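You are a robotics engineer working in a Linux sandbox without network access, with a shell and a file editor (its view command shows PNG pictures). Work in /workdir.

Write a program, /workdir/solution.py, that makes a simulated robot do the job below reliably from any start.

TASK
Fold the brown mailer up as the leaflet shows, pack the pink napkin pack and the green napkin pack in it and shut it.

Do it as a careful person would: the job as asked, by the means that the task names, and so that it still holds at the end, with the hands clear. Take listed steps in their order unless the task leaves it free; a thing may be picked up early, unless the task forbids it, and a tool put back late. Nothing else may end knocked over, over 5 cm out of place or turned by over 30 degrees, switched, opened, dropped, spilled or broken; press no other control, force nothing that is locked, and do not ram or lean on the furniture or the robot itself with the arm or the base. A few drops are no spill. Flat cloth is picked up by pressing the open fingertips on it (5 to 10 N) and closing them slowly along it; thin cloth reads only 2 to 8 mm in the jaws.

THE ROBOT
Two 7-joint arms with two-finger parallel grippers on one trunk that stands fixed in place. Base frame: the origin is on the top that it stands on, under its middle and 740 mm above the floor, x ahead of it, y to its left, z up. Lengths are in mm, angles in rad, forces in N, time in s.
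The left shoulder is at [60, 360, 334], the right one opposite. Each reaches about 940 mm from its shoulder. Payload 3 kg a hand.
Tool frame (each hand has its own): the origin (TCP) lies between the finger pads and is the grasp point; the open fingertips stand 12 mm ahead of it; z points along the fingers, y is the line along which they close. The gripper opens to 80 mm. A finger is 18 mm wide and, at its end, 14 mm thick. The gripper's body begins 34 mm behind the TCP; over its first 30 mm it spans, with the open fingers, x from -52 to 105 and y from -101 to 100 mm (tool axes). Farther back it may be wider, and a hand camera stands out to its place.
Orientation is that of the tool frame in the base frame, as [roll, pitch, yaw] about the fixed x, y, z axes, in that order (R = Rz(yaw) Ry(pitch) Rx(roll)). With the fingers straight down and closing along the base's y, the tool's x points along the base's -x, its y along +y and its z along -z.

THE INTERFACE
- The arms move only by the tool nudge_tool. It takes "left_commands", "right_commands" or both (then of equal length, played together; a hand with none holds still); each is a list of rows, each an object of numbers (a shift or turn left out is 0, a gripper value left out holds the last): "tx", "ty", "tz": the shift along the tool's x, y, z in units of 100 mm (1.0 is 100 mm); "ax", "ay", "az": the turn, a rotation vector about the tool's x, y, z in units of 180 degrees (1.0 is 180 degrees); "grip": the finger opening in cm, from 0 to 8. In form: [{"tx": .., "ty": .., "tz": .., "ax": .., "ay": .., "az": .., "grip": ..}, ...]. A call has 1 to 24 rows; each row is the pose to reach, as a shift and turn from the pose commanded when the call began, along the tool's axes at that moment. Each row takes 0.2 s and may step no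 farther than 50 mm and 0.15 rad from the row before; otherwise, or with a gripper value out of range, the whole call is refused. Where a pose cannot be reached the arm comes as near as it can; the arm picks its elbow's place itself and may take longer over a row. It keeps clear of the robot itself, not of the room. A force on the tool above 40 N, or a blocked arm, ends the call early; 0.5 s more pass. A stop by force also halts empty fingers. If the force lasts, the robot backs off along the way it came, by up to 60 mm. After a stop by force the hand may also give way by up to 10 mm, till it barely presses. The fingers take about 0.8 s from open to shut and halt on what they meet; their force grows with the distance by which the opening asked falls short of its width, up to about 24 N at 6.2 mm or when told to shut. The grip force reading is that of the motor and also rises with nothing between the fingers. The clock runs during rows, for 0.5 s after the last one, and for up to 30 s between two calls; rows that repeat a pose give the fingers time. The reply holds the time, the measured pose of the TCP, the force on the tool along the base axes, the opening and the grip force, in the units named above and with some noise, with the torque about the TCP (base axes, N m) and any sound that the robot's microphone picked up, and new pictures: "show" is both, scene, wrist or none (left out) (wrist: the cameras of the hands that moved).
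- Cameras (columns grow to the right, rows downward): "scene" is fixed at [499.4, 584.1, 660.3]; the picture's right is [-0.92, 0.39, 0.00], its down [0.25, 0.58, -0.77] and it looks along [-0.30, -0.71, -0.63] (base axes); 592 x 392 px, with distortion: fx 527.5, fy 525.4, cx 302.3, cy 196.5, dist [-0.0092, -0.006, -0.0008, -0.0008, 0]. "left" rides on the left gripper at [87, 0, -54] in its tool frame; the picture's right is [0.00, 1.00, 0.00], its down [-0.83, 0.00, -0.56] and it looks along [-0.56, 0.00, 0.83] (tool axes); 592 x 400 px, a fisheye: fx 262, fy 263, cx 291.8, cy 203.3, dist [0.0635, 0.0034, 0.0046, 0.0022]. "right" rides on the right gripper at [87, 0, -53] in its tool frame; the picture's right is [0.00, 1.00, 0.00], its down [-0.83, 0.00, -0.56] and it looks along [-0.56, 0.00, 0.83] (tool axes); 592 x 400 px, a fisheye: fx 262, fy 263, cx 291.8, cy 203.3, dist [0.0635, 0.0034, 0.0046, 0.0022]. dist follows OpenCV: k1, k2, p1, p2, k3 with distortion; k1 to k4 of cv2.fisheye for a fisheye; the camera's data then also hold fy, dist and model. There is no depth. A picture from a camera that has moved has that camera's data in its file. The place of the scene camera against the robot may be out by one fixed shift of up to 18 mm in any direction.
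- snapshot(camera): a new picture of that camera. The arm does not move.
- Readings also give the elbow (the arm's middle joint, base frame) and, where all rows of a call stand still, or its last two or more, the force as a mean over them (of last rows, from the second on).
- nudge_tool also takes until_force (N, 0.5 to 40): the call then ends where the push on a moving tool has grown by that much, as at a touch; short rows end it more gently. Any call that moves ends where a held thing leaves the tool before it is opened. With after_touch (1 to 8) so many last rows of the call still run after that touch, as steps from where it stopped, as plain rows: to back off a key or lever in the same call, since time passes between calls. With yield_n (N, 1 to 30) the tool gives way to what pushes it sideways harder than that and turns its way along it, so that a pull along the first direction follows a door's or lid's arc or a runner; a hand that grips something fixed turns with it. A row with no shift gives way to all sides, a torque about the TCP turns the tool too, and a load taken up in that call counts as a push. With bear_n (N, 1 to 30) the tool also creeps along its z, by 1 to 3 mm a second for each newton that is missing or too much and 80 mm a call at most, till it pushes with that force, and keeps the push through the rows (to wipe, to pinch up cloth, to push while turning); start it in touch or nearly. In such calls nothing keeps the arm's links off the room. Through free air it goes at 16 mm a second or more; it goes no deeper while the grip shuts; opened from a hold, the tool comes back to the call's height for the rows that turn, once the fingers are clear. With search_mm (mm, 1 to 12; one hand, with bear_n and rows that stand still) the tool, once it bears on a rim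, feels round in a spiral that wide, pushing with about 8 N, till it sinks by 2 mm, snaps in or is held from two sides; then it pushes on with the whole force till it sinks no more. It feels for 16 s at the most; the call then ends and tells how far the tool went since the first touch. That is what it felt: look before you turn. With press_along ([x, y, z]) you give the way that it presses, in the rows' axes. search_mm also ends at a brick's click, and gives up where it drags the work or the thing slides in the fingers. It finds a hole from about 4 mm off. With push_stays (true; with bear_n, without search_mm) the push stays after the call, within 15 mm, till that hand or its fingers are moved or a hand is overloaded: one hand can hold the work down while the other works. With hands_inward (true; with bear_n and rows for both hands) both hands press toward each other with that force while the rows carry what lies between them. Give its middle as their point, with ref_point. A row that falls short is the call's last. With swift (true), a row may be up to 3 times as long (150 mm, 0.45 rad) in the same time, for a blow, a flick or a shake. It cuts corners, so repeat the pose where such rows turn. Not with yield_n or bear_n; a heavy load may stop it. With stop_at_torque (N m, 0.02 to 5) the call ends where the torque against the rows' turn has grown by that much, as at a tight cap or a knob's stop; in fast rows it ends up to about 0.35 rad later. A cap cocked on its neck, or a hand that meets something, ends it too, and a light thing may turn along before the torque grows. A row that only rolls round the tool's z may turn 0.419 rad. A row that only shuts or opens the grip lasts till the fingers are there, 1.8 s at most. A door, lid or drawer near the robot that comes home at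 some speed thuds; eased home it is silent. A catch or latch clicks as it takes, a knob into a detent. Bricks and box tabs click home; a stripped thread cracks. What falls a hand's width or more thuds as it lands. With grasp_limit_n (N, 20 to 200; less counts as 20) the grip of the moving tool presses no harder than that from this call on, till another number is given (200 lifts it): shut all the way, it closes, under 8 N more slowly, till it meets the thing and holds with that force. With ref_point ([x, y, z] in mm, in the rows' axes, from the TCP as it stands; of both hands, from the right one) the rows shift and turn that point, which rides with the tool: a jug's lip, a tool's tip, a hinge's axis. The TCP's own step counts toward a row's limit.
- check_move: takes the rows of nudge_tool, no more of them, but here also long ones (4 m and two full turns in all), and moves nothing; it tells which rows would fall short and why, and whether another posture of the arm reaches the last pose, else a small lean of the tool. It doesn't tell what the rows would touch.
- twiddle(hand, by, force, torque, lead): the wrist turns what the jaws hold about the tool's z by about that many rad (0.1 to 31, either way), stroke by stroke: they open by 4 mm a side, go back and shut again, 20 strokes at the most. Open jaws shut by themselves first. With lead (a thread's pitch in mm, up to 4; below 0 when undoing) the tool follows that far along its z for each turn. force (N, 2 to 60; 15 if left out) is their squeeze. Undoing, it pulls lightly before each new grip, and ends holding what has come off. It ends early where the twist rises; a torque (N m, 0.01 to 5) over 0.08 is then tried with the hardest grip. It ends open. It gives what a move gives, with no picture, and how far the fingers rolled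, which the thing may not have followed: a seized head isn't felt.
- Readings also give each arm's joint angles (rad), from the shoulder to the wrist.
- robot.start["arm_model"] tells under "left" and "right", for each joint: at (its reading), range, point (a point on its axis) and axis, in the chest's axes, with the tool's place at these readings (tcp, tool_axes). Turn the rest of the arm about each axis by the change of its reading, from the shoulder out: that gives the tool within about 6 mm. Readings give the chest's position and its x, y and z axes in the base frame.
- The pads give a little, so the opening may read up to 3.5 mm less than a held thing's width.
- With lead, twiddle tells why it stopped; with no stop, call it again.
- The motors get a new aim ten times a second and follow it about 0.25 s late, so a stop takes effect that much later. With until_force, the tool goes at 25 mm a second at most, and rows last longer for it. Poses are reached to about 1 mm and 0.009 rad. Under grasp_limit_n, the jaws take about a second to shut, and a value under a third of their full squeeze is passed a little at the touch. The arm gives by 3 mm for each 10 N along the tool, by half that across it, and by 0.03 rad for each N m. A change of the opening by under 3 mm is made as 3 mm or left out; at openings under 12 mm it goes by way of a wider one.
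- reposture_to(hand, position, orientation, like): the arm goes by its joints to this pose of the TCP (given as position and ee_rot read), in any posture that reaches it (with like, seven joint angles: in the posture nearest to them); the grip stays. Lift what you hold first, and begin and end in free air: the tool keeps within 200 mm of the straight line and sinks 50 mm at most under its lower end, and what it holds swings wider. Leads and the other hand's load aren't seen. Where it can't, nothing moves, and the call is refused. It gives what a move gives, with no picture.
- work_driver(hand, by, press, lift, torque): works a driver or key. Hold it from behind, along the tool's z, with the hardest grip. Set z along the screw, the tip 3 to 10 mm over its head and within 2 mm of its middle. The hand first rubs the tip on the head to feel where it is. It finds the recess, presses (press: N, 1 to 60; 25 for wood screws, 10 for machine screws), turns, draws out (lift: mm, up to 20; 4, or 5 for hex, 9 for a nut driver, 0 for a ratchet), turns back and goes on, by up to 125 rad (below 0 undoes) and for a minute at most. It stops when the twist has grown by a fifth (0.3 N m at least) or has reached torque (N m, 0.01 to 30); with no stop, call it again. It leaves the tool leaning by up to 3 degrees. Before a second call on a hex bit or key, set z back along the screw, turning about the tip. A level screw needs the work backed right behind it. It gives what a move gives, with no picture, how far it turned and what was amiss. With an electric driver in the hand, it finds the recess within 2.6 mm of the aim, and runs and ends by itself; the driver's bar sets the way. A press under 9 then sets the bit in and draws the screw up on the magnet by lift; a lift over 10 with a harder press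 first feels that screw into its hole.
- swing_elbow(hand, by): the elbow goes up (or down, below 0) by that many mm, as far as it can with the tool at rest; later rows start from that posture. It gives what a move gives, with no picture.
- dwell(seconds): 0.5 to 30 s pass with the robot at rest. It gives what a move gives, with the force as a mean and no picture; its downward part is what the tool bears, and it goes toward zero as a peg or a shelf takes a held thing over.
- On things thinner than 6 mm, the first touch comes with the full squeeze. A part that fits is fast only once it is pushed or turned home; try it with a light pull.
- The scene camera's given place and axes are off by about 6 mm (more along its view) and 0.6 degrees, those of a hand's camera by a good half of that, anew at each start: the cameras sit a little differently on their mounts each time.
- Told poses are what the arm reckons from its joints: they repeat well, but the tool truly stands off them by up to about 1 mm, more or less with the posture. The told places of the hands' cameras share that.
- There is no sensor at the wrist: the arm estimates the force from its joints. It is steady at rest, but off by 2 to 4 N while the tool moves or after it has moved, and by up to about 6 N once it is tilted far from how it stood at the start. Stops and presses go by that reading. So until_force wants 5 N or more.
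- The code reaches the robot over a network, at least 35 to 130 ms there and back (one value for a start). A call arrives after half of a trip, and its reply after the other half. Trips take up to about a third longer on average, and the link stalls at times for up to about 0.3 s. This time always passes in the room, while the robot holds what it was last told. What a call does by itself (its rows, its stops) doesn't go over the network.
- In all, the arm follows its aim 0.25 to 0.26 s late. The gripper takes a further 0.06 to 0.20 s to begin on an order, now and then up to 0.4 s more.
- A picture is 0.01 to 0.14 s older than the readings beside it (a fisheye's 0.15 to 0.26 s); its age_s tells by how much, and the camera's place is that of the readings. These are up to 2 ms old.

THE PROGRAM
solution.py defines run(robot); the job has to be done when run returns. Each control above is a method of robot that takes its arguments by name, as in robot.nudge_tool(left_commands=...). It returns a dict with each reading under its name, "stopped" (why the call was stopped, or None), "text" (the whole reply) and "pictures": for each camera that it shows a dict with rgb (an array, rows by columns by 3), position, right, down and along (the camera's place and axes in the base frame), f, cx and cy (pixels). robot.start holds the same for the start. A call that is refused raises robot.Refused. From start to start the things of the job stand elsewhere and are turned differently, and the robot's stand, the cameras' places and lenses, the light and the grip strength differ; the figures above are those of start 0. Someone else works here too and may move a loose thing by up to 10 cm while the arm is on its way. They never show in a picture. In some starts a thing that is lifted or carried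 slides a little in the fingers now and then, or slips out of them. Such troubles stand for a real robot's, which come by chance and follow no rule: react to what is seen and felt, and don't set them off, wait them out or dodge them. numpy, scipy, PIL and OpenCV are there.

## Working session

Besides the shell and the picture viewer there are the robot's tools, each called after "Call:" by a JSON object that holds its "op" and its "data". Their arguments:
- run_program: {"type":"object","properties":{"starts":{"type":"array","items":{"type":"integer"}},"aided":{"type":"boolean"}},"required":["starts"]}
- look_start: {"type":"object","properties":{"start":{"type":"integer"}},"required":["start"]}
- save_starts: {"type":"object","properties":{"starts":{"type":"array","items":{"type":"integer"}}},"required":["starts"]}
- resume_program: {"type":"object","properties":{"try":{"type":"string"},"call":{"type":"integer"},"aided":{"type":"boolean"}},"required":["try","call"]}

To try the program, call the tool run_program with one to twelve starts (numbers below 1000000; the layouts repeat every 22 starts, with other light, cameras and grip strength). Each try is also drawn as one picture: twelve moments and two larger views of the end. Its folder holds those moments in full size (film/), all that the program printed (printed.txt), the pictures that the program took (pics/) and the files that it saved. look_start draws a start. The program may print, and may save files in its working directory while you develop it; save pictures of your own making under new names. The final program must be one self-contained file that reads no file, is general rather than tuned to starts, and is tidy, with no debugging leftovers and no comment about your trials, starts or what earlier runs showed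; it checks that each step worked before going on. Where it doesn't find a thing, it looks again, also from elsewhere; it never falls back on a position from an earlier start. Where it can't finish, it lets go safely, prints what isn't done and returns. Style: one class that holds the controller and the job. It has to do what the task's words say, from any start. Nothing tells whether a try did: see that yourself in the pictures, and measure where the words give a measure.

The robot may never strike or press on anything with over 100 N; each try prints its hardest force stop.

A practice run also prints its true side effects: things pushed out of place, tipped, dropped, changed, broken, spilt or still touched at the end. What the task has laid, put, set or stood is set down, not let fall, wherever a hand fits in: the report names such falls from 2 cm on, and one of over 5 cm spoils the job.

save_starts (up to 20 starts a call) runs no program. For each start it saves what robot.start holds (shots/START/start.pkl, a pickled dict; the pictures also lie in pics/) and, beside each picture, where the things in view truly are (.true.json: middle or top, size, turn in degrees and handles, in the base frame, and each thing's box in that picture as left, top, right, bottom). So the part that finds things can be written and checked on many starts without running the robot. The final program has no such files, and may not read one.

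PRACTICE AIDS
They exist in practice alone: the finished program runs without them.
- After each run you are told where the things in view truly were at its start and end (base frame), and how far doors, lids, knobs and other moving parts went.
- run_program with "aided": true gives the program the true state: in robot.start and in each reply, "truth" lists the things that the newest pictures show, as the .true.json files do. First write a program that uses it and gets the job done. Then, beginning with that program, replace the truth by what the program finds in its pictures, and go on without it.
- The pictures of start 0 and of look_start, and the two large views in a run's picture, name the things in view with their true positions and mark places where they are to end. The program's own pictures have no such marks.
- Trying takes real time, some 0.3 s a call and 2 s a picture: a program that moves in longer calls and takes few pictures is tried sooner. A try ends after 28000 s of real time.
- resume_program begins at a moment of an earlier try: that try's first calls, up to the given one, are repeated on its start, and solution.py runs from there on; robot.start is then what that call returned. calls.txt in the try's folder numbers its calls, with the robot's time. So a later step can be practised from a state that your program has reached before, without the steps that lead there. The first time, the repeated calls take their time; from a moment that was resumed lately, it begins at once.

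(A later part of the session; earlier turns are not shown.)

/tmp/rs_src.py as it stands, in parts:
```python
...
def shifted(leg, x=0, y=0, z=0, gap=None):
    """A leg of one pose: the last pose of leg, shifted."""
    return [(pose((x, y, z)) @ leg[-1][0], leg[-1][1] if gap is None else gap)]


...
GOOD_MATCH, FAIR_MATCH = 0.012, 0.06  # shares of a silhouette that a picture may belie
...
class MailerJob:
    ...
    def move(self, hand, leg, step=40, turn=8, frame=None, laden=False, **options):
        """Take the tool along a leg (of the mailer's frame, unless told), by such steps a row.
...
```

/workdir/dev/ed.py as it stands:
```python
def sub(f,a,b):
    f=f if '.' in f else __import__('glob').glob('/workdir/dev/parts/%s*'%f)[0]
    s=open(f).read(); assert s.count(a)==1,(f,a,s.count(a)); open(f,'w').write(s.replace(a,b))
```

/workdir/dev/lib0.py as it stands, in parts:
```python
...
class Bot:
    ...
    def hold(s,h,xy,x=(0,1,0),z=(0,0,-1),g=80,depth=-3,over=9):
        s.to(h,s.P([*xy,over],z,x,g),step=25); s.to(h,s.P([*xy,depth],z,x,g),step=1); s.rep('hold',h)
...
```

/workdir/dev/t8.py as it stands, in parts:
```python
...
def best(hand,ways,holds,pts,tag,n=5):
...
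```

```bash
cd /workdir/dev; head -310 parts/6_job.py
```

```text
    # ---------------------------------------------------------------- placing the mailer

    def places(self, step, turns):
        """Places all over the table, and how far each is from where the mailer lies."""
        places = grid(range(-40, 700, step), range(-600, 601, step * 4 // 3), turns) + (0, 0, self.place[2])
        places = np.vstack([self.place, places[self.on_table(places) > 10]])
        return places, effort(places, self.place)

    def remoteness(self, places):
        return np.linalg.norm(places[..., :2] - self.bench(), axis=-1)

    def haul_holds(self, cramped=False):
        spots = [-42, 42] + [0] * cramped + [-70, 70] * (cramped and len(self.unfolded("wing", 20)) == 2)
        return [(hand, self.wall_hold(x, 0, camera)) for hand in HANDS for x in spots for camera in (-1, 1)]

    def handiness(self, places):
        """The clearance with which a hand can take hold of the front wall at these places."""
        frames = lying(places)[:, None]
        return np.max([self.solo_sweep(hand, frames @ [leg[-1][0] for leg in hold[:3]], frames)[0]
                       for hand, hold in self.haul_holds()], (0, 2))

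    def jinxed(self, places):
        """How often the present step has failed near these places."""
        return sum(effort(places, place) < 45 for place in self.failures)

    def checks(self):
        """The clearances that a task has to leave at a place, quickest first, and how many to work out at once."""
        return ((1500, lambda task, places: self.room(places) + 10),
                (300, lambda task, places: self.plan(lying(places), self.sketch(task))[0]),
                (40, lambda task, places: self.plan(lying(places), task)[0]),
                (10, lambda task, places: self.handiness(places) + 3))

    def rough_stations(self, tasks, flat):
        """Clearances, places and tasks, best first: roomy for the arms, and near to where the mailer lies."""
        checks = self.checks()
        places, way = self.places(15, range(-180, 180, 15))
        turn = flat * np.abs(places[:, 2] - self.place[2])
        places, way, turn = (values[turn <= np.minimum(way / 12, 45)] for values in (places, way, turn))
        cost = (way + self.remoteness(places)) / 100 + 5 * (way > 0) + 14 * self.jinxed(places) + turn / 4
        gaps = np.minimum([self.jut(lying(places), task) for task in tasks], AMPLE)
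        passed = np.zeros(gaps.shape, int)
        passed[:, 0] = 2
        haste = 1.0  # the longer the search, the more it favours what is nearly checked
        while gaps.max() > 0:
            haste += 0.06
            score = np.where(gaps > 0, gaps - cost + haste * passed, -999)
            which, index = np.unravel_index(score.argmax(), score.shape)
            if passed[which, index] == len(checks):
                yield gaps[which, index], places[index], tasks[which]
                gaps[which, effort(places, places[index]) < 35] = 0
                continue
            count, check = checks[passed[which, index]]
            chunk = np.flatnonzero((passed[which] == passed[which, index]) & (gaps[which] > 0))
            chunk = chunk[np.argsort(-score[which, chunk])[:count]]
            gaps[which, chunk] = np.minimum(gaps[which, chunk], check(tasks[which], places[chunk]))
            passed[which, chunk] += 1

    def stations(self, tasks, flat):
        """The stations that both arms get to; the tight and the remote ones are weighed against each other first."""
        def worth(gap, place, _):
            return gap - self.remoteness(place) / 25 - 14 * self.jinxed(place)

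        found = []
        for gap, place, task in itertools.islice(self.rough_stations(tasks, flat), 24):
            if self.choices(place, task):
                polished = self.polished(place, task, flat) if gap < AMPLE / 2 else None
                found.append(polished if polished and self.choices(polished[1], task) else (gap, place, task))
                if len(found) == 4 or worth(*found[-1]) > 6:
                    yield from sorted(found, key=lambda station: -worth(*station))
                    found = []
        yield from sorted(found, key=lambda station: -worth(*station))

    def polished(self, place, task, flat):
        """The roomiest station close to a place."""
        for size in (1, 1, 1, 0.5):
            places = place + size * grid((0, -8, 8), (0, -10, 10), [0] if flat else (0, -7, 7))
            gaps = np.min([check(task, places) for _, check in self.checks()], 0)
            place = places[gaps.argmax()]
        return gaps.max(), place, task

    def slides(self, start, goal):
        """Routes for the mailer from start to goal, best first, with their room and length."""
        share = np.linspace(0, 1, 33)[:, None]
        routes = []
        turn = wrap(goal[2] - start[2])
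        for swing in {turn, turn - 360 * np.sign(turn) * (abs(turn) > 110)}:
            straight = start + share * np.append(goal[:2] - start[:2], swing)
            routes += [straight + np.sin(np.pi * share) ** 0.7 * (*bow, 0)
                       for bow in grid((0, -50, 50, 110, 170), (0, -90, 90, -180, 180))]
        routes = np.array(routes)
        room = self.room(routes)
        at_ends, room = room[0, [0, -1]].min(), room.min(1)
        free = room > min(at_ends, 0) - 4
        room = np.minimum(room - min(at_ends - 15, 0) + 5, AMPLE)
        length = np.linalg.norm(np.diff(routes, axis=1), axis=-1).sum(1)
        keep = np.flatnonzero(free)[np.argsort((length / 60 - room)[free])[:16]]
        return routes[keep, ::2], room[keep], length[keep]

    def haul_plan(self, start, goal):
        """The best way to slide the mailer from start to goal by its front wall, with one grip."""
        routes, room, length = self.slides(start, goal)
        frames, plans, home = lying(routes[:, [0, 0, *range(routes.shape[1]), -1, -1]]), [], self.home_posture()
        cramped = bool(self.setbacks or self.handiness(start[None])[0] < 5)
        for hand, hold in self.haul_holds(cramped) * bool(len(routes)):
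            above, beside, held = (leg[-1][0] for leg in hold[:3])
            least, first, _ = self.solo_sweep(hand, frames @ [above, beside, *[held] * routes.shape[1], beside, above], frames)
            gap = np.minimum(least, room[:, None] + AMPLE / 2)
            score = gap - length[:, None] / 60 - np.abs(SWIVELS)
            route, swivel = np.unravel_index(score.argmax(), score.shape)
            if gap[route, swivel] > -6 * cramped:
                plans.append((score[route, swivel], hand, hold, first[route, swivel], routes[route]))
        for _, hand, hold, joints, route in sorted(plans, key=lambda plan: -plan[0])[:3]:
            if self.route(hand, home, joints, home, start, DEMANDS[:3]) is not None:
                return hand, hold, joints, route
        return None

    def hauls(self, goal):
        """One haul that brings the mailer to goal, or two; none if there is no such way."""
        direct = self.haul_plan(self.place, goal)
        if direct:
            return [direct]
        places, way = self.places(45, range(-180, 180, 45))
        places = places[np.argsort(np.maximum(way, effort(places, goal)) + self.remoteness(places) / 2)[:300]]
        places = places[self.room(places) > AMPLE / 2][:60]
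        for midway in places[self.handiness(places) > AMPLE][:20:2] if len(places) else ():
            first = self.haul_plan(self.place, midway)
            second = first and self.haul_plan(midway, goal)
            if second:
                return [first, second]
        return []

    def check_wall(self, hand):
        self.grip(hand, 0)
        if not 0.6 < self.opening(hand) < 12:
            raise Setback("the card is not between the fingers")

    def take_hold(self, hand, hold, joints):
        above, down, close = hold[:3]
        self.travel(hand, joints)
        self.glance(hand)
        self.move(hand, above + down, step=25)
        self.holds[hand] = hold
        self.move(hand, close, step=2)
        if close[-1][1] == 0:
            self.check_wall(hand)

    def leave_hold(self, hand):
        above, down, close = self.holds.pop(hand)[:3]
        self.move(hand, shifted(close, z=1, gap=close[0][1]) + close[:1] + down[1:], step=3)
        self.move(hand, down[:1] + above, step=20)

    def haul(self, goal):
        """Slide the mailer to goal by its front wall, if there is a way."""
        hauls = self.hauls(goal)
        for hand, hold, joints, route in hauls:
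            self.rest(OTHER[hand])
            self.take_hold(hand, hold, joints)
            held = hold[2][-1][0]
            try:
                self.move(hand, [(frame @ held, 0) for frame in lying(route)], step=16, turn=4.5, frame=EYE)
            finally:
                frame = self.aim[hand] @ np.linalg.inv(held)
                self.place = np.append(frame[:2, 3], np.degrees(np.arctan2(frame[1, 0], frame[0, 0])))
            self.leave_hold(hand)
        return bool(hauls)

    def heading(self, goal):
        """The direction nearest to that of goal in which the flat blank has room to slide, or None."""
        shift = (goal - self.place) * (1, 1, 0)
        headings = lying(grid([0], [0], sorted(range(-75, 76, 15), key=abs)))[:, :3, :3] @ unit(shift)
        ahead = self.place + np.linspace(0, min(np.linalg.norm(shift), 140), 5)[:, None, None] * headings
        free = self.room(ahead).min(0) > min(*self.room(np.array([self.place, goal])), 30) - 5
        return headings[free.argmax(), :2] if free.any() else None

    def drag(self, goal):
        """Slide the flat blank a stretch towards goal; tells whether an arm could.

        The fingertips slip for up to half of their way and for most of their twist. They judder, and may be
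        stopped, where an arm stretches out on its way, so the other arm is preferred.
        """
        frame, heading = lying(self.place), self.heading(goal)
        if heading is None:
            return False
        stretched = [hand for hand in HANDS if unit(self.place[:2] - SHOULDER[:2] * (1, SIDES[hand])) @ heading > 0.6]
        for longest in (160, 80):
            length = min(1.5 * np.linalg.norm((goal - self.place)[:2]) + 5, longest)
            twist = np.clip(4 * wrap(goal[2] - self.place[2]), -length / 2.5, length / 2.5)
            way = length * heading @ frame[:2, :2]
            starts = grid((0, -40, 40), (0, 50, 110, 170, 200), [0]) - (*0.3 * way, 0)
            starts = starts[self.on_table(carry(frame, starts + (*way, 0))) > 25]
            ways = [self.drag_stroke(start[:2], way, twist, camera) for start in starts for camera in (-1, 1)]
            with suppress(Setback):
                hand, (above, near, down, draw, _) = self.alone(ways, shunned=stretched, least=longest / 10 - 8)
                break
        else:
            return False
        self.glance(hand)
        self.move(hand, above + near, step=25)
        self.move(hand, down, step=1.5)
        eased = pose((0, 0, (self.measured(hand) - self.aim[hand])[2, 3] - 1.5))
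        self.place = self.place + (*(0.6 * length * heading), twist / 6)
        with suppress(Setback):
            self.move(hand, [(eased @ aim, gap) for aim, gap in draw], step=8, frame=frame)
        self.rise(hand, 90)
        return True

    def choices(self, place, task):
        """The choices for a task at a place, or None if an arm would not get there."""
        (hold, joints), *works = choices = self.plan(lying(place)[None], task)[1]
        other = self.home_posture()
        if hold:
            if not self.open_way(OTHER[task.hand], joints, other, place):
                return None
            other = self.follow(OTHER[task.hand], joints, lying(place) @ hold[-1][-1][0], 8)[0]
        return choices if self.open_way(task.hand, works[0][1], other, place) else None

    def prepare(self, tasks):
        """Bring the mailer to where one of the tasks can be done; gives that task and the choices for it."""
        flat, wanted = self.angles["front wall"] < 68, AMPLE / 2
        for moves in range(24 if flat else 4):
            gap, task = max(((self.plan(lying(self.place)[None], task)[0][0], task) for task in tasks),
                            key=lambda plan: plan[0])
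            here = [(gap, self.place, task)] * bool(gap > wanted and (moves or not self.jinxed(self.place)))
            stations = itertools.islice(self.stations(tasks, flat), 8)
            for gap, place, task in itertools.chain(here, stations, [(gap, self.place, task)] * bool(gap > -3)):
                wanted, choices = min(AMPLE / 2, gap / 3), self.choices(place, task)
                if choices and np.array_equal(place, self.place):
                    self.station = place
                    return task, choices
                if choices and (self.drag if flat else self.haul)(place):
                    break
            else:
                break
            self.find_mailer()
        raise Setback("there is no place where the arms can do the next step")

    @contextmanager
    def steadied(self, tasks):
        """While one hand holds the mailer, gives the other hand, its side, and its strokes with their postures."""
        task, ((hold, joints), *_) = self.prepare(tasks)
        holder = OTHER[task.hand]
        self.rest(task.hand)
        self.take_hold(holder, hold, joints)
        try:
            self.move(holder, hold[3], step=1)
        except Setback:
            self.move(holder, hold[3], step=0.5)
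        gap, (_, *works) = self.plan(lying(self.place)[None], Task(task.hand, task.strokes), self.joints(holder))
        if gap[0] < -6:
            raise Setback("the holding arm is in the way")
        yield task.hand, task.side, works
        self.rest(task.hand)
        self.leave_hold(holder)

    # ---------------------------------------------------------------- folding

    def alone(self, ways, frame=None, hands=HANDS, shunned=(), least=0, **angles):
        """Take the hand that suits a stroke best to its start; gives the hand and the way."""
        mailer = EYE if self.place is None else lying(self.place)
        change = EYE if frame is None else np.linalg.inv(mailer) @ frame
        ways = [[[(change @ aim, gap) for aim, gap in leg] for leg in way] for way in ways]
        now, self.angles = self.angles, {**self.angles, **angles}
        plans = [(*self.plan(mailer[None], Task(hand, [ways])), hand) for hand in hands]
        self.angles = now
        gap, choices, hand = max(plans, key=lambda plan: plan[0][0] - 5 * self.resting(plan[2])
                                 - AMPLE * (plan[2] in shunned) - 99 * (plan[0][0] < least))
        if gap[0] < least:
            raise Setback("no arm reaches the place")
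        self.rest(OTHER[hand])
        self.travel(hand, choices[1][1])
        return hand, choices[1][0]

    def unfolded(self, name, least):
        """The sides on which a panel is not yet folded so far."""
        return [side for side in SIDES if self.angles[f"{side} {name}"] < least]

    def fold(self, hand, work, angles, step):
        """Push a panel past its place and hold it there, so that it springs back to these angles."""
        (above, start, push, away), joints = work
        self.travel(hand, joints)
        self.move(hand, above + start, step=15)
        self.angles.update({name: (self.angles[name] + angle) / 2 for name, angle in angles.items()})
        self.move(hand, push[:-3], step=step, turn=6)
        self.angles.update(angles)
        with suppress(Setback):
            self.move(hand, push[-3:], step=step, turn=6)
        self.wait(4)
        self.move(hand, away, step=18)

    def raise_front(self):
        strokes = [[self.wall_stroke((68, -59), (0, -1), 58.5, (-13, 143), *way) for way in ((-1, 0), (1, 0), (1, 25))]]
        holds = [self.press_stroke(-95, 20, (0, camera)) for camera in (1, -1)]
        with self.steadied(self.tasks(SIDES, strokes, holds, [(68, -117, -JUT), (-95, 20, 30)])) as (hand, _, works):
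            self.fold(hand, *works, {"front wall": 82}, 10)

    def raise_back(self):
        overfold = [self.overfold_stroke(camera) for camera in (1, -1)]
        holds = [self.press_stroke(-195, 0, (-1, 0))]
        points = [(-195, -47, 3), (-195, 47, 3), (0, 59, 5)]
        tasks = self.tasks(SIDES, [overfold], holds, points) if self.angles["back wall"] > 60 else [
            task for x in (-45, 45) for task in self.tasks(
                SIDES, [[self.wall_stroke((x, 59), (0, 1), 225, (-10, 140), camera) for camera in (1, -1)], overfold],
                holds, points + [(x, 275, -JUT)])]
        with self.steadied(tasks) as (hand, _, works):
            for work in works:
                self.fold(hand, work, {"back wall": 84, "lid": 5, "left back ear": -20, "right back ear": -20}, 10)

    def fold_ear(self):
        name, ways, holds = "front ear", [self.front_ear_stroke()], [self.wall_hold(-70, 22)]
        if not self.unfolded(name, EAR_SET):
```

```bash
cd /workdir/dev; tail -n +311 parts/6_job.py; cat dbg.py
```

```text
            name, ways = "back ear", [self.swing_stroke(94.8, 44, 28, 150, (34, 27), 80)]
            holds += [self.wall_hold(-70, 0), self.wall_hold(-70, 35, 1)]
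        with self.steadied(self.tasks(self.unfolded(name, EAR_SET), [ways], holds, BACKED)) as (hand, side, works):
            self.fold(hand, *works, {f"{side} {name}": 88}, 8)

    def fold_side(self):
        """Lift a side flap off the table or, if one is lifted, roll it."""
        holds = [self.wall_hold(-70, *hold) for hold in ((22, -1), (11, -1), (0, 1), (22, 1))]
        points = BACKED + [(98, -8, 5)]
        sides = [side for side in SIDES if side not in self.locked]
        bent = [side for side in sides if side in self.bent]
        lifted = bent or [side for side in sides if side not in self.unfolded("outer wall", 15)]
        if lifted:
            stroke = self.roll_stroke(min(self.angles[f"{side} outer wall"] for side in lifted), bool(bent))
            with self.steadied(self.tasks(lifted, [[stroke]], holds, points)) as (hand, side, works):
                return self.roll(hand, side, *works[0])
        strokes = [[self.wall_stroke((98.2, -8), (1, 0), 121, (-8, 70), 1)]]
        with self.steadied(self.tasks(sides, strokes, holds, points + [(210, -8, -JUT)])) as (hand, side, works):
            self.fold(hand, *works, {f"{side} outer wall": 40}, 10)

    def roll(self, hand, side, stroke, joints):
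        above, under, lift, fold, down, squeeze, lock, loose, away = stroke
        self.travel(hand, joints)
        self.move(hand, above + under, step=12)
        self.angles.update({f"{side} {name}": 90 for name in SIDE_PANELS if name != "wing"})
        self.angles.update({"front wall": 89, "back wall": 89})
        self.move(hand, lift, step=9)
        self.bent.add(side)
        self.move(hand, fold, step=5)
        self.move(hand, down, step=4)
        self.clicks = 0
        self.move(hand, squeeze, step=1.2, turn=2)
        for _ in range(4):
            with suppress(Setback):
                self.move(hand, lock, step=1.6)
            if self.clicks >= 2:
                break
        if self.clicks:
            self.locked.add(side)
        self.move(hand, loose, step=5)
        self.move(hand, away, step=20)

    def fold_wing(self):
        ways = [self.swing_stroke(86, 39, 112, 156, (27, 10), gap) for gap in (80, 60)]
        holds = [self.wall_hold(*hold) for hold in LID_HOLDS]
        with self.steadied(self.tasks(self.unfolded("wing", WING_SET), [ways], holds, INLAND)) as (hand, side, works):
            self.fold(hand, *works, {f"{side} wing": 92}, 8)

    def kink_tuck(self):
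        ways = [self.kink_stroke(camera) for camera in (1, -1)]
        holds = [self.wall_hold(*hold) for hold in LID_HOLDS]
        with self.steadied(self.tasks(SIDES, [ways], holds, INLAND)) as (hand, _, [(stroke, joints)]):
            above, down, hold, kink, away = stroke
            self.travel(hand, joints)
            self.move(hand, above + down, step=15)
            self.move(hand, hold, step=2)
            self.check_wall(hand)
            self.angles.update(tuck=22, lid=1.5)
            self.move(hand, kink, step=5, turn=3)
            self.wait(4)
            self.move(hand, away, step=5, turn=4)

    def fold_tuck(self):
        ways = [self.tuck_stroke(camera) for camera in (1, -1)]
        hand, (above, start, fold, away) = self.alone(ways, tuck=100)
        self.glance(hand)
        self.move(hand, above + start, step=10)
        self.angles.update(tuck=62, lid=2)
        self.move(hand, fold[:4], step=3, turn=4)
        self.move(hand, fold[4:], step=4, turn=4)
        self.wait(4)
        self.move(hand, away, step=10, turn=6)

    def shut_lid(self):
        """Carry the lid round, unless it is nearly shut already, and press it home."""
        ways = [self.lid_stroke(camera) for camera in (1, -1)]
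        if self.angles["lid"] > 65:
            ways = [[way[-1], way[-2][:1], [], [], [], *way[-2:]] for way in ways]
        hand, (above, start, mount, ride, loose, shut, away) = self.alone(ways, lid=90, tuck=90)
        self.glance(hand)
        self.move(hand, above + start, step=8)
        self.angles.update(lid=90, tuck=89)
        self.move(hand, mount, step=4)
        self.move(hand, ride, step=4, turn=2)
        self.move(hand, loose + shut, step=3)
        self.wait(4)
        self.shut = (self.measured(hand) - self.aim[hand])[2, 3] < 4
        self.move(hand, away, step=10)

    # ---------------------------------------------------------------- packing

    def pick(self, hand, colour, stroke, joints):
        """Take up a pack; gives its pose in the tool's frame."""
        above, near, down = stroke
        self.rest(OTHER[hand])
        self.travel(hand, joints)
        self.move(hand, above, frame=lying(self.packs[colour]))
        planned, place = self.packs[colour], self.match_pack([self.shoot(hand)], colour)
        if place is None:
            raise Setback(f"the {colour} pack is not where it was")
        place[2] = planned[2] + wrap(2 * (place[2] - planned[2])) / 2
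        self.packs[colour], frame = place, lying(place)
        if (np.abs(place - planned) > (15, 15, 12)).any():
            raise Setback(f"the {colour} pack has been moved")
        self.move(hand, above + near, step=20, frame=frame)
        self.move(hand, down, step=5, frame=frame, until_force=15)
        self.move(hand, [(down[0][0], PINCH + spare) for spare in (16, 12, 8, 4, 0, 0)], frame=frame)
        self.carried, self.grasp = colour, (hand, stroke, place, joints)
        self.check_load(hand)
        self.move(hand, shifted(down, z=90, gap=PINCH), step=15, frame=frame, laden=True)
        self.check_load(hand)
        return np.linalg.inv(down[0][0])

    def loaded(self, hand):
        return PINCH + 1 < self.opening(hand) < PACK[1] + 11

    def check_load(self, hand):
        if not self.loaded(hand):
            self.station = None
            raise Setback(f"the {self.carried} pack is not in the hand")

    def parking(self, hand, colour, stroke):
        """The worth of the best free spot for a pack, the spot, and the first posture there."""
        spots = grid(range(120, 640, 20), range(-760, 761, 20), [0])
        mailer = carry(lying(self.place), np.vstack(list(self.outlines(self.angles).values()))) * (1, 1, 0)
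        reach = np.linalg.norm(spots - self.as_right(hand, pose(SHOULDER))[:3, 3], axis=1)
        spots = spots[np.min([
            reach - 335, 760 - reach, self.on_table(spots) - 48, self.clutter_gap(spots[:, None], 75),
            self.box_gap(spots[:, None], 85, self.pack_boxes(colour) + ARM_FEET + POST),
            np.linalg.norm(spots[:, None] - mailer, axis=-1).min(1) - 110], 0) > 0]
        worth = np.minimum(self.remoteness(spots), 540) - np.linalg.norm(spots[:, :2] - self.packs[colour][:2], axis=1) / 20
        for index in np.argsort(-worth)[::2]:
            places = spots[index] + grid([0], [0], range(0, 360, 30))
            (least, first, _), (again, *_) = (
                self.solo_sweep(hand, lying(places)[:, None] @ self.landmarks(way), np.tile(lying(self.place), (12, 1, 1, 1)))
                for way in (stroke, self.pick_stroke(1, *GRASPS[0])))
            inside = self.on_table(carry(lying(places), self.pack_rings(EYE)[0, 0])).min(1)
            least = np.minimum(least, np.minimum(inside + 10, np.maximum(again, np.roll(again, 6, 0)).max(1))[:, None])
            score = np.minimum(least, 1.5 * AMPLE) - 2 * np.abs(SWIVELS) - 2 * np.abs(first[..., 6] + 0.8)
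            best = np.unravel_index(score.argmax(), score.shape)
            if least[best] > AMPLE:
                return worth[index], places[best[0]], first[best]
        return -999, None, None

    def park_plan(self, colour, least=-99):
        """The best way to take a pack to a spot that is worth so much at least, or None."""
        plans = [(-999, None)]
        for hand in HANDS:
            ease, stroke, joints = self.grasp_plan(hand, colour, GRASPS)
            if stroke:
                worth, *spot = self.parking(hand, colour, stroke)
                plans += [(worth + 3 * ease, (hand, stroke, joints, spot))] * bool(worth > least)
        return max(plans, key=lambda plan: plan[0])[1]

    def aside(self, colour):
        """Whether a pack lies as far out of the mailer's way as it needs to, or as it can."""
        remoteness = self.remoteness(self.packs[colour])
        return remoteness > 440 or not self.park_plan(colour, remoteness + 40)

    def set_down(self, hand, stroke, spot, joints):
        above, near, down = stroke
        self.travel(hand, joints)
        self.check_load(hand)
        self.move(hand, shifted(above, gap=PINCH) + shifted(near, gap=PINCH), step=15, frame=lying(spot), laden=True)
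        self.move(hand, shifted(down, z=1, gap=PINCH), step=5, frame=lying(spot))
        self.packs[self.carried], self.carried = spot, None
        self.move(hand, shifted(down, z=1.5) * 5, frame=lying(spot))
        self.move(hand, above, step=20, frame=lying(spot))

    def park(self, colour):
        """Lay a pack out of the mailer's way, where it is easy to take up again."""
        plan = self.park_plan(colour)
        if not plan:
            raise Setback(f"no arm can take up the {colour} pack")
        hand, stroke, joints, spot = plan
        self.pick(hand, colour, stroke, joints)
        self.set_down(hand, stroke, *spot)
        place = self.match_pack([self.shoot(hand)], colour)
        if place is None:
            raise Setback(f"the {colour} pack does not lie where it was laid")
        self.packs[colour] = place

    def stow(self, colour):
        """Lay a pack in the mailer, beside the other one."""
        grasps = {hand: self.grasp_plan(hand, colour, GRASPS[:1], 1.7) for hand in HANDS}
        easiest = max(grasp[0] for grasp in grasps.values())
        if easiest < 0:
            return self.park(colour)
        other = next(iter(self.packed.values()), (-30, 0))
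        x, height = -30 * np.sign(other[0]), 21 + 3 * (abs(other[0]) < 23)
        (hand, *_), (_, (_, joints)) = self.prepare([Task(hand, [[self.stow_stroke(x)]], (), INLAND)
                                                     for hand in HANDS if grasps[hand][0] > easiest - 12])
        self.station = None
        held = self.pick(hand, colour, *grasps[hand][1:])
        self.station = self.place
        self.travel(hand, joints)
        self.check_load(hand)
        corners = self.pack_rings(self.match_load(hand, held))
        above, over, down, snug, loose, away = self.stow_stroke(x, -corners[..., 0].min(), corners[..., 2].max() - 12, height)
        self.glance(hand)
        self.move(hand, above + over, step=8, laden=True)
        self.move(hand, down, step=5, until_force=15)
        self.move(hand, snug, step=2)
        self.packs[colour], self.carried = self.place.copy(), None
        self.move(hand, loose * 4)
        self.move(hand, away, step=15)
        self.find_pack(colour, self.place[:2])

    # ---------------------------------------------------------------- the job

    def free(self, hand):
        """Have a hand give up what it holds and draw back."""
        if hand in self.holds:
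            self.leave_hold(hand)
        elif self.carried and hand == self.grasp[0]:
            with suppress(Setback):
                self.rise(hand, max(0, 120 - self.aim[hand][2, 3]))
            self.set_down(*self.grasp)
        elif self.aim[hand][2, 3] < 200:
            back = [(self.aim[hand] @ pose((0, 0, -1)), min(80, self.opening(hand) + 24))]
            self.move(hand, back * 4 + [(back[0][0] @ pose((0, 0, -45)), None)], step=10, frame=EYE)
            self.rise(hand, np.clip(140 - self.aim[hand][2, 3], 0, 70))

    def let_go(self):
        """Free both hands, the one that holds the mailer last, and take them to rest."""
        hands = sorted(HANDS, key=lambda hand: hand in self.holds)
        for demands, hand in itertools.product((DEMANDS[:3], DEMANDS[:3], DEMANDS, DEMANDS), hands):
            for _ in range(3):
                if self.carried and not self.loaded(self.grasp[0]):
                    self.carried = None
                with suppress(Setback):
                    self.free(hand)
                    break
            with suppress(Setback):
                self.rest(hand, demands=demands)
        if self.carried:
            raise Setback(f"the {self.carried} pack cannot be laid down")

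    def twice(self, look, *arguments):
        """If a look fails, look again with both arms out of the way."""
        try:
            look(*arguments)
        except Setback as setback:
            print(f"Setback (looking): {setback}.")
            self.let_go()
            look(*arguments)

    def until(self, done, what, action, colour=None, attempts=4):
        """Repeat an action until the pictures show that it has worked."""
        self.failures, self.setbacks = [], 0
        for _ in range(attempts):
            if done():
                return
            self.station = None
            try:
                action(colour) if colour else action()
            except Setback as setback:
                print(f"Setback ({what}): {setback}.")
                self.setbacks += 1
                self.failures += [] if self.station is None else [self.station]
                near = min((self.aim[hand][:3, 3] for hand in HANDS), key=lambda point: point[2] + 999 * (point[2] > 335))[:2]
                self.let_go()
                if colour:
                    self.twice(self.find_pack, colour, near)
            else:
                if colour and not self.locked:
                    continue
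            self.twice(self.find_mailer)
        if not done():
            raise Setback(f"{what} did not work")

    def run(self):
        def folded(name, least):
            return lambda: min(angle for panel, angle in self.angles.items() if panel.endswith(name)) > least

        self.survey()
        for colour in sorted(self.packs, key=lambda colour: -self.remoteness(self.packs[colour])):
            self.until(lambda: self.aside(colour), f"laying the {colour} pack aside", self.park, colour)
        self.until(folded("front wall", 68), "raising the front wall", self.raise_front, attempts=6)
        self.until(folded("back wall", 72), "raising the back wall", self.raise_back)
        self.until(folded("ear", EAR_SET), "folding the ears", self.fold_ear, attempts=9)
        self.until(lambda: len(self.locked) == 2, "rolling the side walls", self.fold_side, attempts=9)
        for colour in COLOURS:
            self.until(lambda: colour in self.packed, f"packing the {colour} pack", self.stow, colour, 6)
        self.until(folded("wing", WING_SET), "folding the lid's wings", self.fold_wing, attempts=5)
        self.until(folded("tuck", 14), "creasing the tuck", self.kink_tuck)
        self.until(folded("tuck", 50), "folding the tuck", self.fold_tuck)
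        self.until(lambda: self.shut and folded("lid", 85)(), "shutting the lid", self.shut_lid)
        self.rest(*HANDS)


import re, pickle, glob, time, copy, sys, traceback
np.set_printoptions(precision=1, suppress=True, linewidth=200)
TNAME={n:'brown mailer '+n.replace('tuck','tuck flap').replace('wing','lid wing') for n in PANELS if n!='base'}
def short(n): return ''.join(w[0] for w in n.split())+('d' if n=='lid' else '')
class Dev(MailerJob):
    VERB=0; GUARD=True; SNAP=False
    def snap(s):
        if s.SNAP: s.note(s.robot.snapshot(camera='scene')); s.n+=1
    def __init__(s,robot):
        super().__init__(robot); s.mock=type(robot).__name__=='Mock'; s.truth={}; s.log=[]; s.note(robot.start); s.n=0; s.saved=[]
        if s.mock:
            for h in HANDS: T=np.eye(4); T[:3,3],T[:3,:3]=robot.cmd[h]; s.aim[h]=T
            if getattr(robot,'state',None): s.__dict__.update(robot.state)
        elif robot.start['time_s']>0:
            import base64,zlib
            s.__dict__.update(pickle.loads(zlib.decompress(base64.b64decode(STATE)))); s.note(robot.start); print('state at',s.n,[round(distance(s.aim[h],s.measured(h))[0]) for h in HANDS])
    def mark(s,tag=None):
        if tag: print('== %s: call %d t%.0f cpu%.0f'%(tag,s.n,s.reading['time_s'],time.process_time()))
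        c=s.__dict__.pop('_c',None)
        if c is None or c[0] is not s.clutter: c=[s.clutter,np.clip(s.clutter,-400,400).astype(np.int16)]
        d=copy.deepcopy({k:v for k,v in s.__dict__.items() if k not in('robot','reading','log','mock','saved','clutter','debug','blank_rings','boxes','boxes_for','VERB','GUARD','SNAP')}); d['clutter']=c[1]; s._c=c
        if s.mock:
            if tag: s.robot.dump('/workdir/dev/ck/%s.pkl'%tag.split()[0],d)
            return
        s.log.append(dict(state=d,reading={k:v for k,v in s.reading.items() if k not in('pictures','arm_model','text','truth')}))
    def flush(s):
        if not s.mock: pickle.dump(s.log,open('state.pkl','wb')); pickle.dump(s.saved,open('shots.pkl','wb'))
    def note(s,r):
        for t in r.get('truth') or []: s.truth[t['name']]=t
    def call(s,control,**a):
        try: r=super().call(control,**a)
        except Setback as e: print('   REFUSED',s.n,str(e)[:300]); raise
        s.note(r); s.n+=1
        if r.get('heard'): print('   heard',r['heard'])
        for l in (r.get('text') or '').split('\n'):
            if l and not re.match(r'(left|right)(_| joints allow)|chest|time_s|stops so far|taken|heard|stopped in row|truth|picture',l): print('   TEXT',s.n,l[:200])
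        return r
    def true_place(s): m=s.truth['brown mailer']; return np.array([*m['centre'][:2],m['yaw']],float)
    def true_pack(s,c): m=s.truth.get(c+' napkin pack'); return m and np.array([*m['centre'][:2],m['yaw']],float)
    def true_angles(s): return {n:s.truth[t]['now'] for n,t in TNAME.items() if t in s.truth}
    def off(s,place=None):
        place=s.place if place is None else place; p=s.true_place(); return np.append(lying(place)[:2,:2].T@(p-place)[:2],wrap(p[2]-place[2]))
    def rep(s,tag,h=None):
        if s.place is None: return
        o='%d %s'%(s.n,tag); M=lying(s.place)
        if 'brown mailer' in s.truth:
            A=s.true_angles(); ch={n:v for n,v in A.items() if abs(v-getattr(s,'shown',{}).get(n,0))>1.4}; s.shown={**getattr(s,'shown',{}),**ch}
            o+=' M%+.0f%+.0f%+.0f'%tuple(s.off())+(' tilt%d'%s.truth['brown mailer']['tilt'] if s.truth['brown mailer']['tilt'] else '')+' '+' '.join('%s=%.0f'%(short(n),v) for n,v in ch.items())
        if h: o+=' |%s F%.0f,%.0f,%.0f w%.1f'%(h[0],*(M[:3,:3].T@s.reading[h+'_contact_force']),s.opening(h)); e=distance(s.aim[h],s.measured(h)); o+=' e%.0f'%e[0] if e[0]>1.5 else ''
        if s.mock and s.VERB>1: o+=' '+str(s.robot.touched()).replace("'",'')
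        print(o)
    def move(s,hand,leg,*a,**k):
        f=sys._getframe(1); tag=[n for n,v in f.f_locals.items() if v is leg]; tag=tag[0] if tag else f.f_code.co_name
        try: super().move(hand,leg,*a,**k)
        finally:
            s.snap(); s.mark()
            if s.VERB: s.rep(tag,hand)
    def opening(s,h): w=super().opening(h); return max(w,1) if s.mock else w
    def wait(s,t): super().wait(t); s.mark()
    def hop(s,hand,joints,like):
        r=super().hop(hand,joints,like); s.snap(); s.SNAP and s.rep('posture',hand); s.mark(); e=np.abs(s.joints(hand)-joints).max()
        if e>.15: print('   posture',hand,'off %.2f'%e,like is not joints)
        return r
    def hauls(s,goal):
        r=super().hauls(goal)
        for hand,_,q,route in r: print('haul',hand,route[0],route[8],route[-1])
        if not r: print('no haul to',goal)
        return r
    def drag(s,goal): print('drag',s.place,goal); return super().drag(goal)
    def alone(s,ways,*a,**k):
        h,w=super().alone(ways,*a,**k); f=sys._getframe(1).f_code.co_name
        if f!='view': print('  alone',f,h,w[2][0][0][:3,3] if f=='drag' else '',s.joints(h).round(2).tolist(),'gap %.0f'%s.plan(lying(s.place)[None],Task(h,[[w]]))[0][0],k)
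        return h,w
    def prepare(s,tasks):
        t0=time.process_time(); t,c=super().prepare(tasks); print('prepared',t.hand,'side',t.side,s.place,'hold',[i for i,h in enumerate(t.holds) if h is c[0][0]],'way',[i for i,h in enumerate(t.strokes[0]) if h is c[1][0]],'cpu%.0f'%(time.process_time()-t0),'gap %.0f'%s.plan(lying(s.place)[None],t)[0][0]); return t,c
    def pick(s,hand,colour,stroke,joints): print('pick',hand,colour,s.packs[colour],joints,'lean %.0f'%np.degrees(np.arccos(-stroke[0][0][0][2,2]))); return super().pick(hand,colour,stroke,joints)
    def set_down(s,hand,stroke,spot,joints): print('set down',spot); return super().set_down(hand,stroke,spot,joints)
    def until(s,done,what,*a,**k):
        s.mark(what); super().until(done,what,*a,**k)
class Guarded(Dev):
    def shoot(s,hand):
        shot=super().shoot(hand); f=sys._getframe(1); tags=[]
        while f and len(tags)<4:
            if f.f_code.co_name[0]!='<' and f.f_code.co_name not in tags: tags.append(f.f_code.co_name)
            f=f.f_back
        pic={k:v for k,v in shot.items() if k not in('kind','rgb','frame')}; pic['png']=cv2.imencode('.png',shot['rgb'].astype(np.uint8))[1]
        s.mark(); s.saved.append(dict(tags=tags,n=s.n,hand=hand,pic=pic,state=s.log[-1]['state'],tool=s.measured(hand),joints={k:s.joints(k) for k in HANDS})); return shot
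    def check(s,tag):
        if 'brown mailer' not in s.truth: print(tag,s.place,' '.join('%s=%.0f'%(short(n),v) for n,v in s.angles.items() if abs(v)>2)); return
        e=s.off(); A=s.true_angles(); d={n:s.angles[n]-v for n,v in A.items()}
        bad=np.hypot(*e[:2])>3 or abs(e[2])>1.5 or max(map(abs,d.values()))>8
        print('%d %s %s err'%(s.n,tag,s.place),e,' '.join('%s=%.0f%+.0f'%(short(n),A[n],v) for n,v in d.items() if abs(v)>2.5),'BAD'*int(bad))
        if bad and s.GUARD: s.place=s.true_place(); s.angles.update(A); s.seen_angles=dict(s.angles)
    def survey(s):
        if s.place is not None: return
        super().survey(); s.check('survey'); print('table',s.table.round(3).tolist()); s.mark()
    def match_mailer(s,shots):
        r=super().match_mailer(shots); s.bad=getattr(s,'bad',[])+[round(float(r[0]),3)]; return r
    def find_mailer(s):
        s.bad=[]
        try: super().find_mailer()
        except Setback as e:
            if not(s.GUARD and s.truth): raise
            print('FIND FAILED',e)
        s.check('find%s'%s.bad); s.mark()
    def match_pack(s,shots,colour):
        p=super().match_pack(shots,colour); t=s.true_pack(colour)
        if p is None or t is None: print('  %d pack'%s.n,colour,p,t); return p
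        e=p-t; e[2]=wrap(2*e[2])/2; print('  %d pack'%s.n,colour,p,'err',e,'z',s.truth[colour+' napkin pack']['centre'][2],'tilt',s.truth[colour+' napkin pack'].get('tilt')); return p
    def match_load(s,hand,held):
        r=super().match_load(hand,held); t=s.truth.get(s.carried+' napkin pack'); c=carry(r,np.array([[0,0,8.]]))[0]
        print('  %d load'%s.n,c,'taken',carry(held,np.array([[0,0,8.]]))[0],'turn %.0f'%distance(r,held)[1],'true',t and (carry(np.linalg.inv(s.measured(hand)),np.array([t['centre']]))[0],t.get('tilt'))); return r
    def glance(s,hand):
        try: super().glance(hand)
        finally: r=s.debug; print('  %d glance'%s.n,r[0]-s.place,'%.3f %.3f'%r[1:],'true',s.true_place()-s.place if s.truth else '')
class Blind(Dev):
    TAB={0:(396,-736),3:(298,-446),8:(298,-444),13:(395,-640),14:(347,-793),15:(394,-742),17:(444,-640),5:(396,-640),19:(646,-443),20:(640,-846)}
    def shoot(s,hand): return None
    def glance(s,hand): pass
    def survey(s):
        if s.place is not None: return
        for hand in HANDS: s.rise(hand, max(0, TALLEST + 72 - s.aim[hand][2, 3]))
        s.rest(*HANDS)
        if not getattr(s,'NOTOUR',0): s.tour(*OVERVIEWS, ((190, 0), -50, 30, 520), ((190, 0), 50, 30, 520))
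        s.place=s.true_place(); lay=s.robot.lay; e=s.robot.edge; y=s.TAB.get(lay,(0,np.clip(-643+1.1*s.place[1],-846,-444)))[1]
        s.table=np.array([(1,0,e),(-1,0,738-e),(0,1,y+1286),(0,-1,-y)],float)
        x0,y0={19:(363,-122),20:(378,-521)}.get(lay,(-330,-210)); u=((MAP[...,0]>x0)&(MAP[...,0]<x0+193)&(MAP[...,1]>y0)&(MAP[...,1]<y0+420)).astype(np.uint8)
        s.clutter=CELL*(cv2.distanceTransform(1-u,cv2.DIST_L2,5).clip(0,999)-cv2.distanceTransform(u,cv2.DIST_L2,5))
        for c in COLOURS: s.packs[c]=s.true_pack(c)
    def match_mailer(s,shots): return 0,s.true_place(),{**s.angles,**s.true_angles()}
    def match_pack(s,shots,colour): return s.true_pack(colour)
    def match_load(s,hand,held): return held
def Job(robot): return (Blind if type(robot).__name__=='Mock' else Guarded)(robot)
class Tee:
    """prints go to log.txt; only lines that start with ! are shown"""
    def __init__(s): s.f=open('log.txt','w'); s.o=sys.stdout; s.b=''
    def write(s,t):
        s.f.write(t); s.f.flush(); s.b+=t
        while '\n' in s.b:
            l,s.b=s.b.split('\n',1)
            if l.startswith(('Setback','NOT DONE','== end','Traceback')): s.o.write(l[:130]+'\n')
    def flush(s): pass
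def drive(robot,f,verb=1,quiet=True):
    import contextlib
    with contextlib.redirect_stdout(Tee() if quiet and type(robot).__name__!='Mock' else sys.stdout):
        j=Job(robot); j.VERB=verb
        try: f(j)
        except Setback as e: print('NOT DONE',e)
        except Exception: traceback.print_exc(file=sys.stdout)
        finally: j.mark('end'); j.flush()
```

```bash
cd /workdir/dev; cp -r parts old/parts_065; python3 - <<'P'
from ed import sub
sub('4','''        if best[0] > GOOD_MATCH:
            loose =''','''        if best[0] > GOOD_MATCH and max(self.angles.values()) > 10:
            loose =''')
sub('3','give = 5 + 0.4 * np','give = 5 + 0.8 * np')
sub('6','''        try:
            self.move(holder, hold[3], step=1)
        except Setback:
            self.move(holder, hold[3], step=0.5)
''','''        self.bear_down(holder, hold[3])
''')
sub('6','''    def leave_hold(self, hand):''','''    def bear_down(self, hand, leg):
        """Press the mailer on the table; with open fingertips deeper, where a stretched arm gives way."""
        try:
            self.move(hand, leg, step=1)
        except Setback:
            self.move(hand, leg, step=0.5)
        for depth in (3, 6, 9, 12):
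            if leg[-1][1] and self.reading[f"{hand}_contact_force"][2] < BEARING:
                self.move(hand, shifted(leg, z=-depth), step=1)

    def leave_hold(self, hand):''')
sub('1','''TALLEST = 270''','''BEARING = 17  # so many newtons keep the flat blank from sliding
TALLEST = 270''')
sub('6','length = min(1.5 * np.linalg.norm((goal - self.place)[:2]) + 5, longest)','length = min(1.7 * np.linalg.norm((goal - self.place)[:2]) + 5, longest)')
sub('6','(*(0.6 * length * heading), twist / 6)','(*(0.55 * length * heading), twist / 6)')
sub('6','for aim, gap in draw], step=8, frame=frame)','for aim, gap in draw], step=5, frame=frame)')
P
grep -h "hold\b\|^[0-9]* steadied" /workdir/runs/063_start*/log.txt | grep -v prepared | head -30; ls /workdir/runs | grep 063
```

```text
79 take_hold M+0+0+0  |l F0,0,2 w79.9
81 steadied M+0+0+0  |l F6,-0,23 w79.7 e7
94 leave_hold M-1+2-1  |l F-0,2,1 w79.9
95 leave_hold M-1+2-1  |l F1,2,-0 w79.9
108 take_hold M-0+0-0  |r F1,-1,2 w72.0
114 leave_hold M-0+0-0 fw=78 |r F-1,-0,2 w71.8
115 leave_hold M-0+0-0  |r F-1,-1,1 w71.8
126 take_hold M-0-0+0  |r F-1,1,1 w79.7
128 steadied M-0-0+0  |r F0,2,31 w79.7 e7
151 leave_hold M-0-1+0  |r F-1,0,1 w79.7
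152 leave_hold M-0-1+0  |r F-1,-1,0 w79.7
166 take_hold M-1-1+0  |l F0,-1,3 w71.5
170 leave_hold M-2+1+0 fw=78 |l F0,1,1 w71.8
171 leave_hold M-2+1+0  |l F1,1,0 w71.8
184 take_hold M+1-0+0  |r F0,1,2 w71.8
187 steadied M+3-0+0  |r F1,2,15 w2.9 e5
199 leave_hold M+3-0+0 fw=78 |r F-0,2,1 w72.0
200 leave_hold M+3-0+0  |r F-1,1,1 w72.0
219 take_hold M-1-1+1  |l F-1,-0,4 w71.5
222 steadied M-3+1-0 bw=80 |l F-0,-2,19 w2.9 e4
236 leave_hold M-3+1-0 fw=78 |l F-0,2,1 w71.8
237 leave_hold M-3+1-0  |l F-0,1,1 w71.8
250 take_hold M+1-0-0  |r F-1,1,2 w71.5
253 steadied M+3+1-0  |r F2,2,14 w2.9 e4
266 leave_hold M+3+1-0 fw=78 |r F-0,1,3 w71.8
267 leave_hold M+3+1-0  |r F-0,1,1 w71.8
277 take_hold M-0-1+0  |r F0,-1,2 w71.8
283 leave_hold M-1-0+0 fw=78 |r F0,1,0 w71.8
284 leave_hold M-1-0+0  |r F-0,0,0 w71.8
292 take_hold M+1+0+1  |r F1,-0,3 w71.8
063_start66
063_start68
063_start69
063_start70
063_start71
063_start73
063_start74
063_start75
063_start78
063_start79
063_start82
063_start83
```

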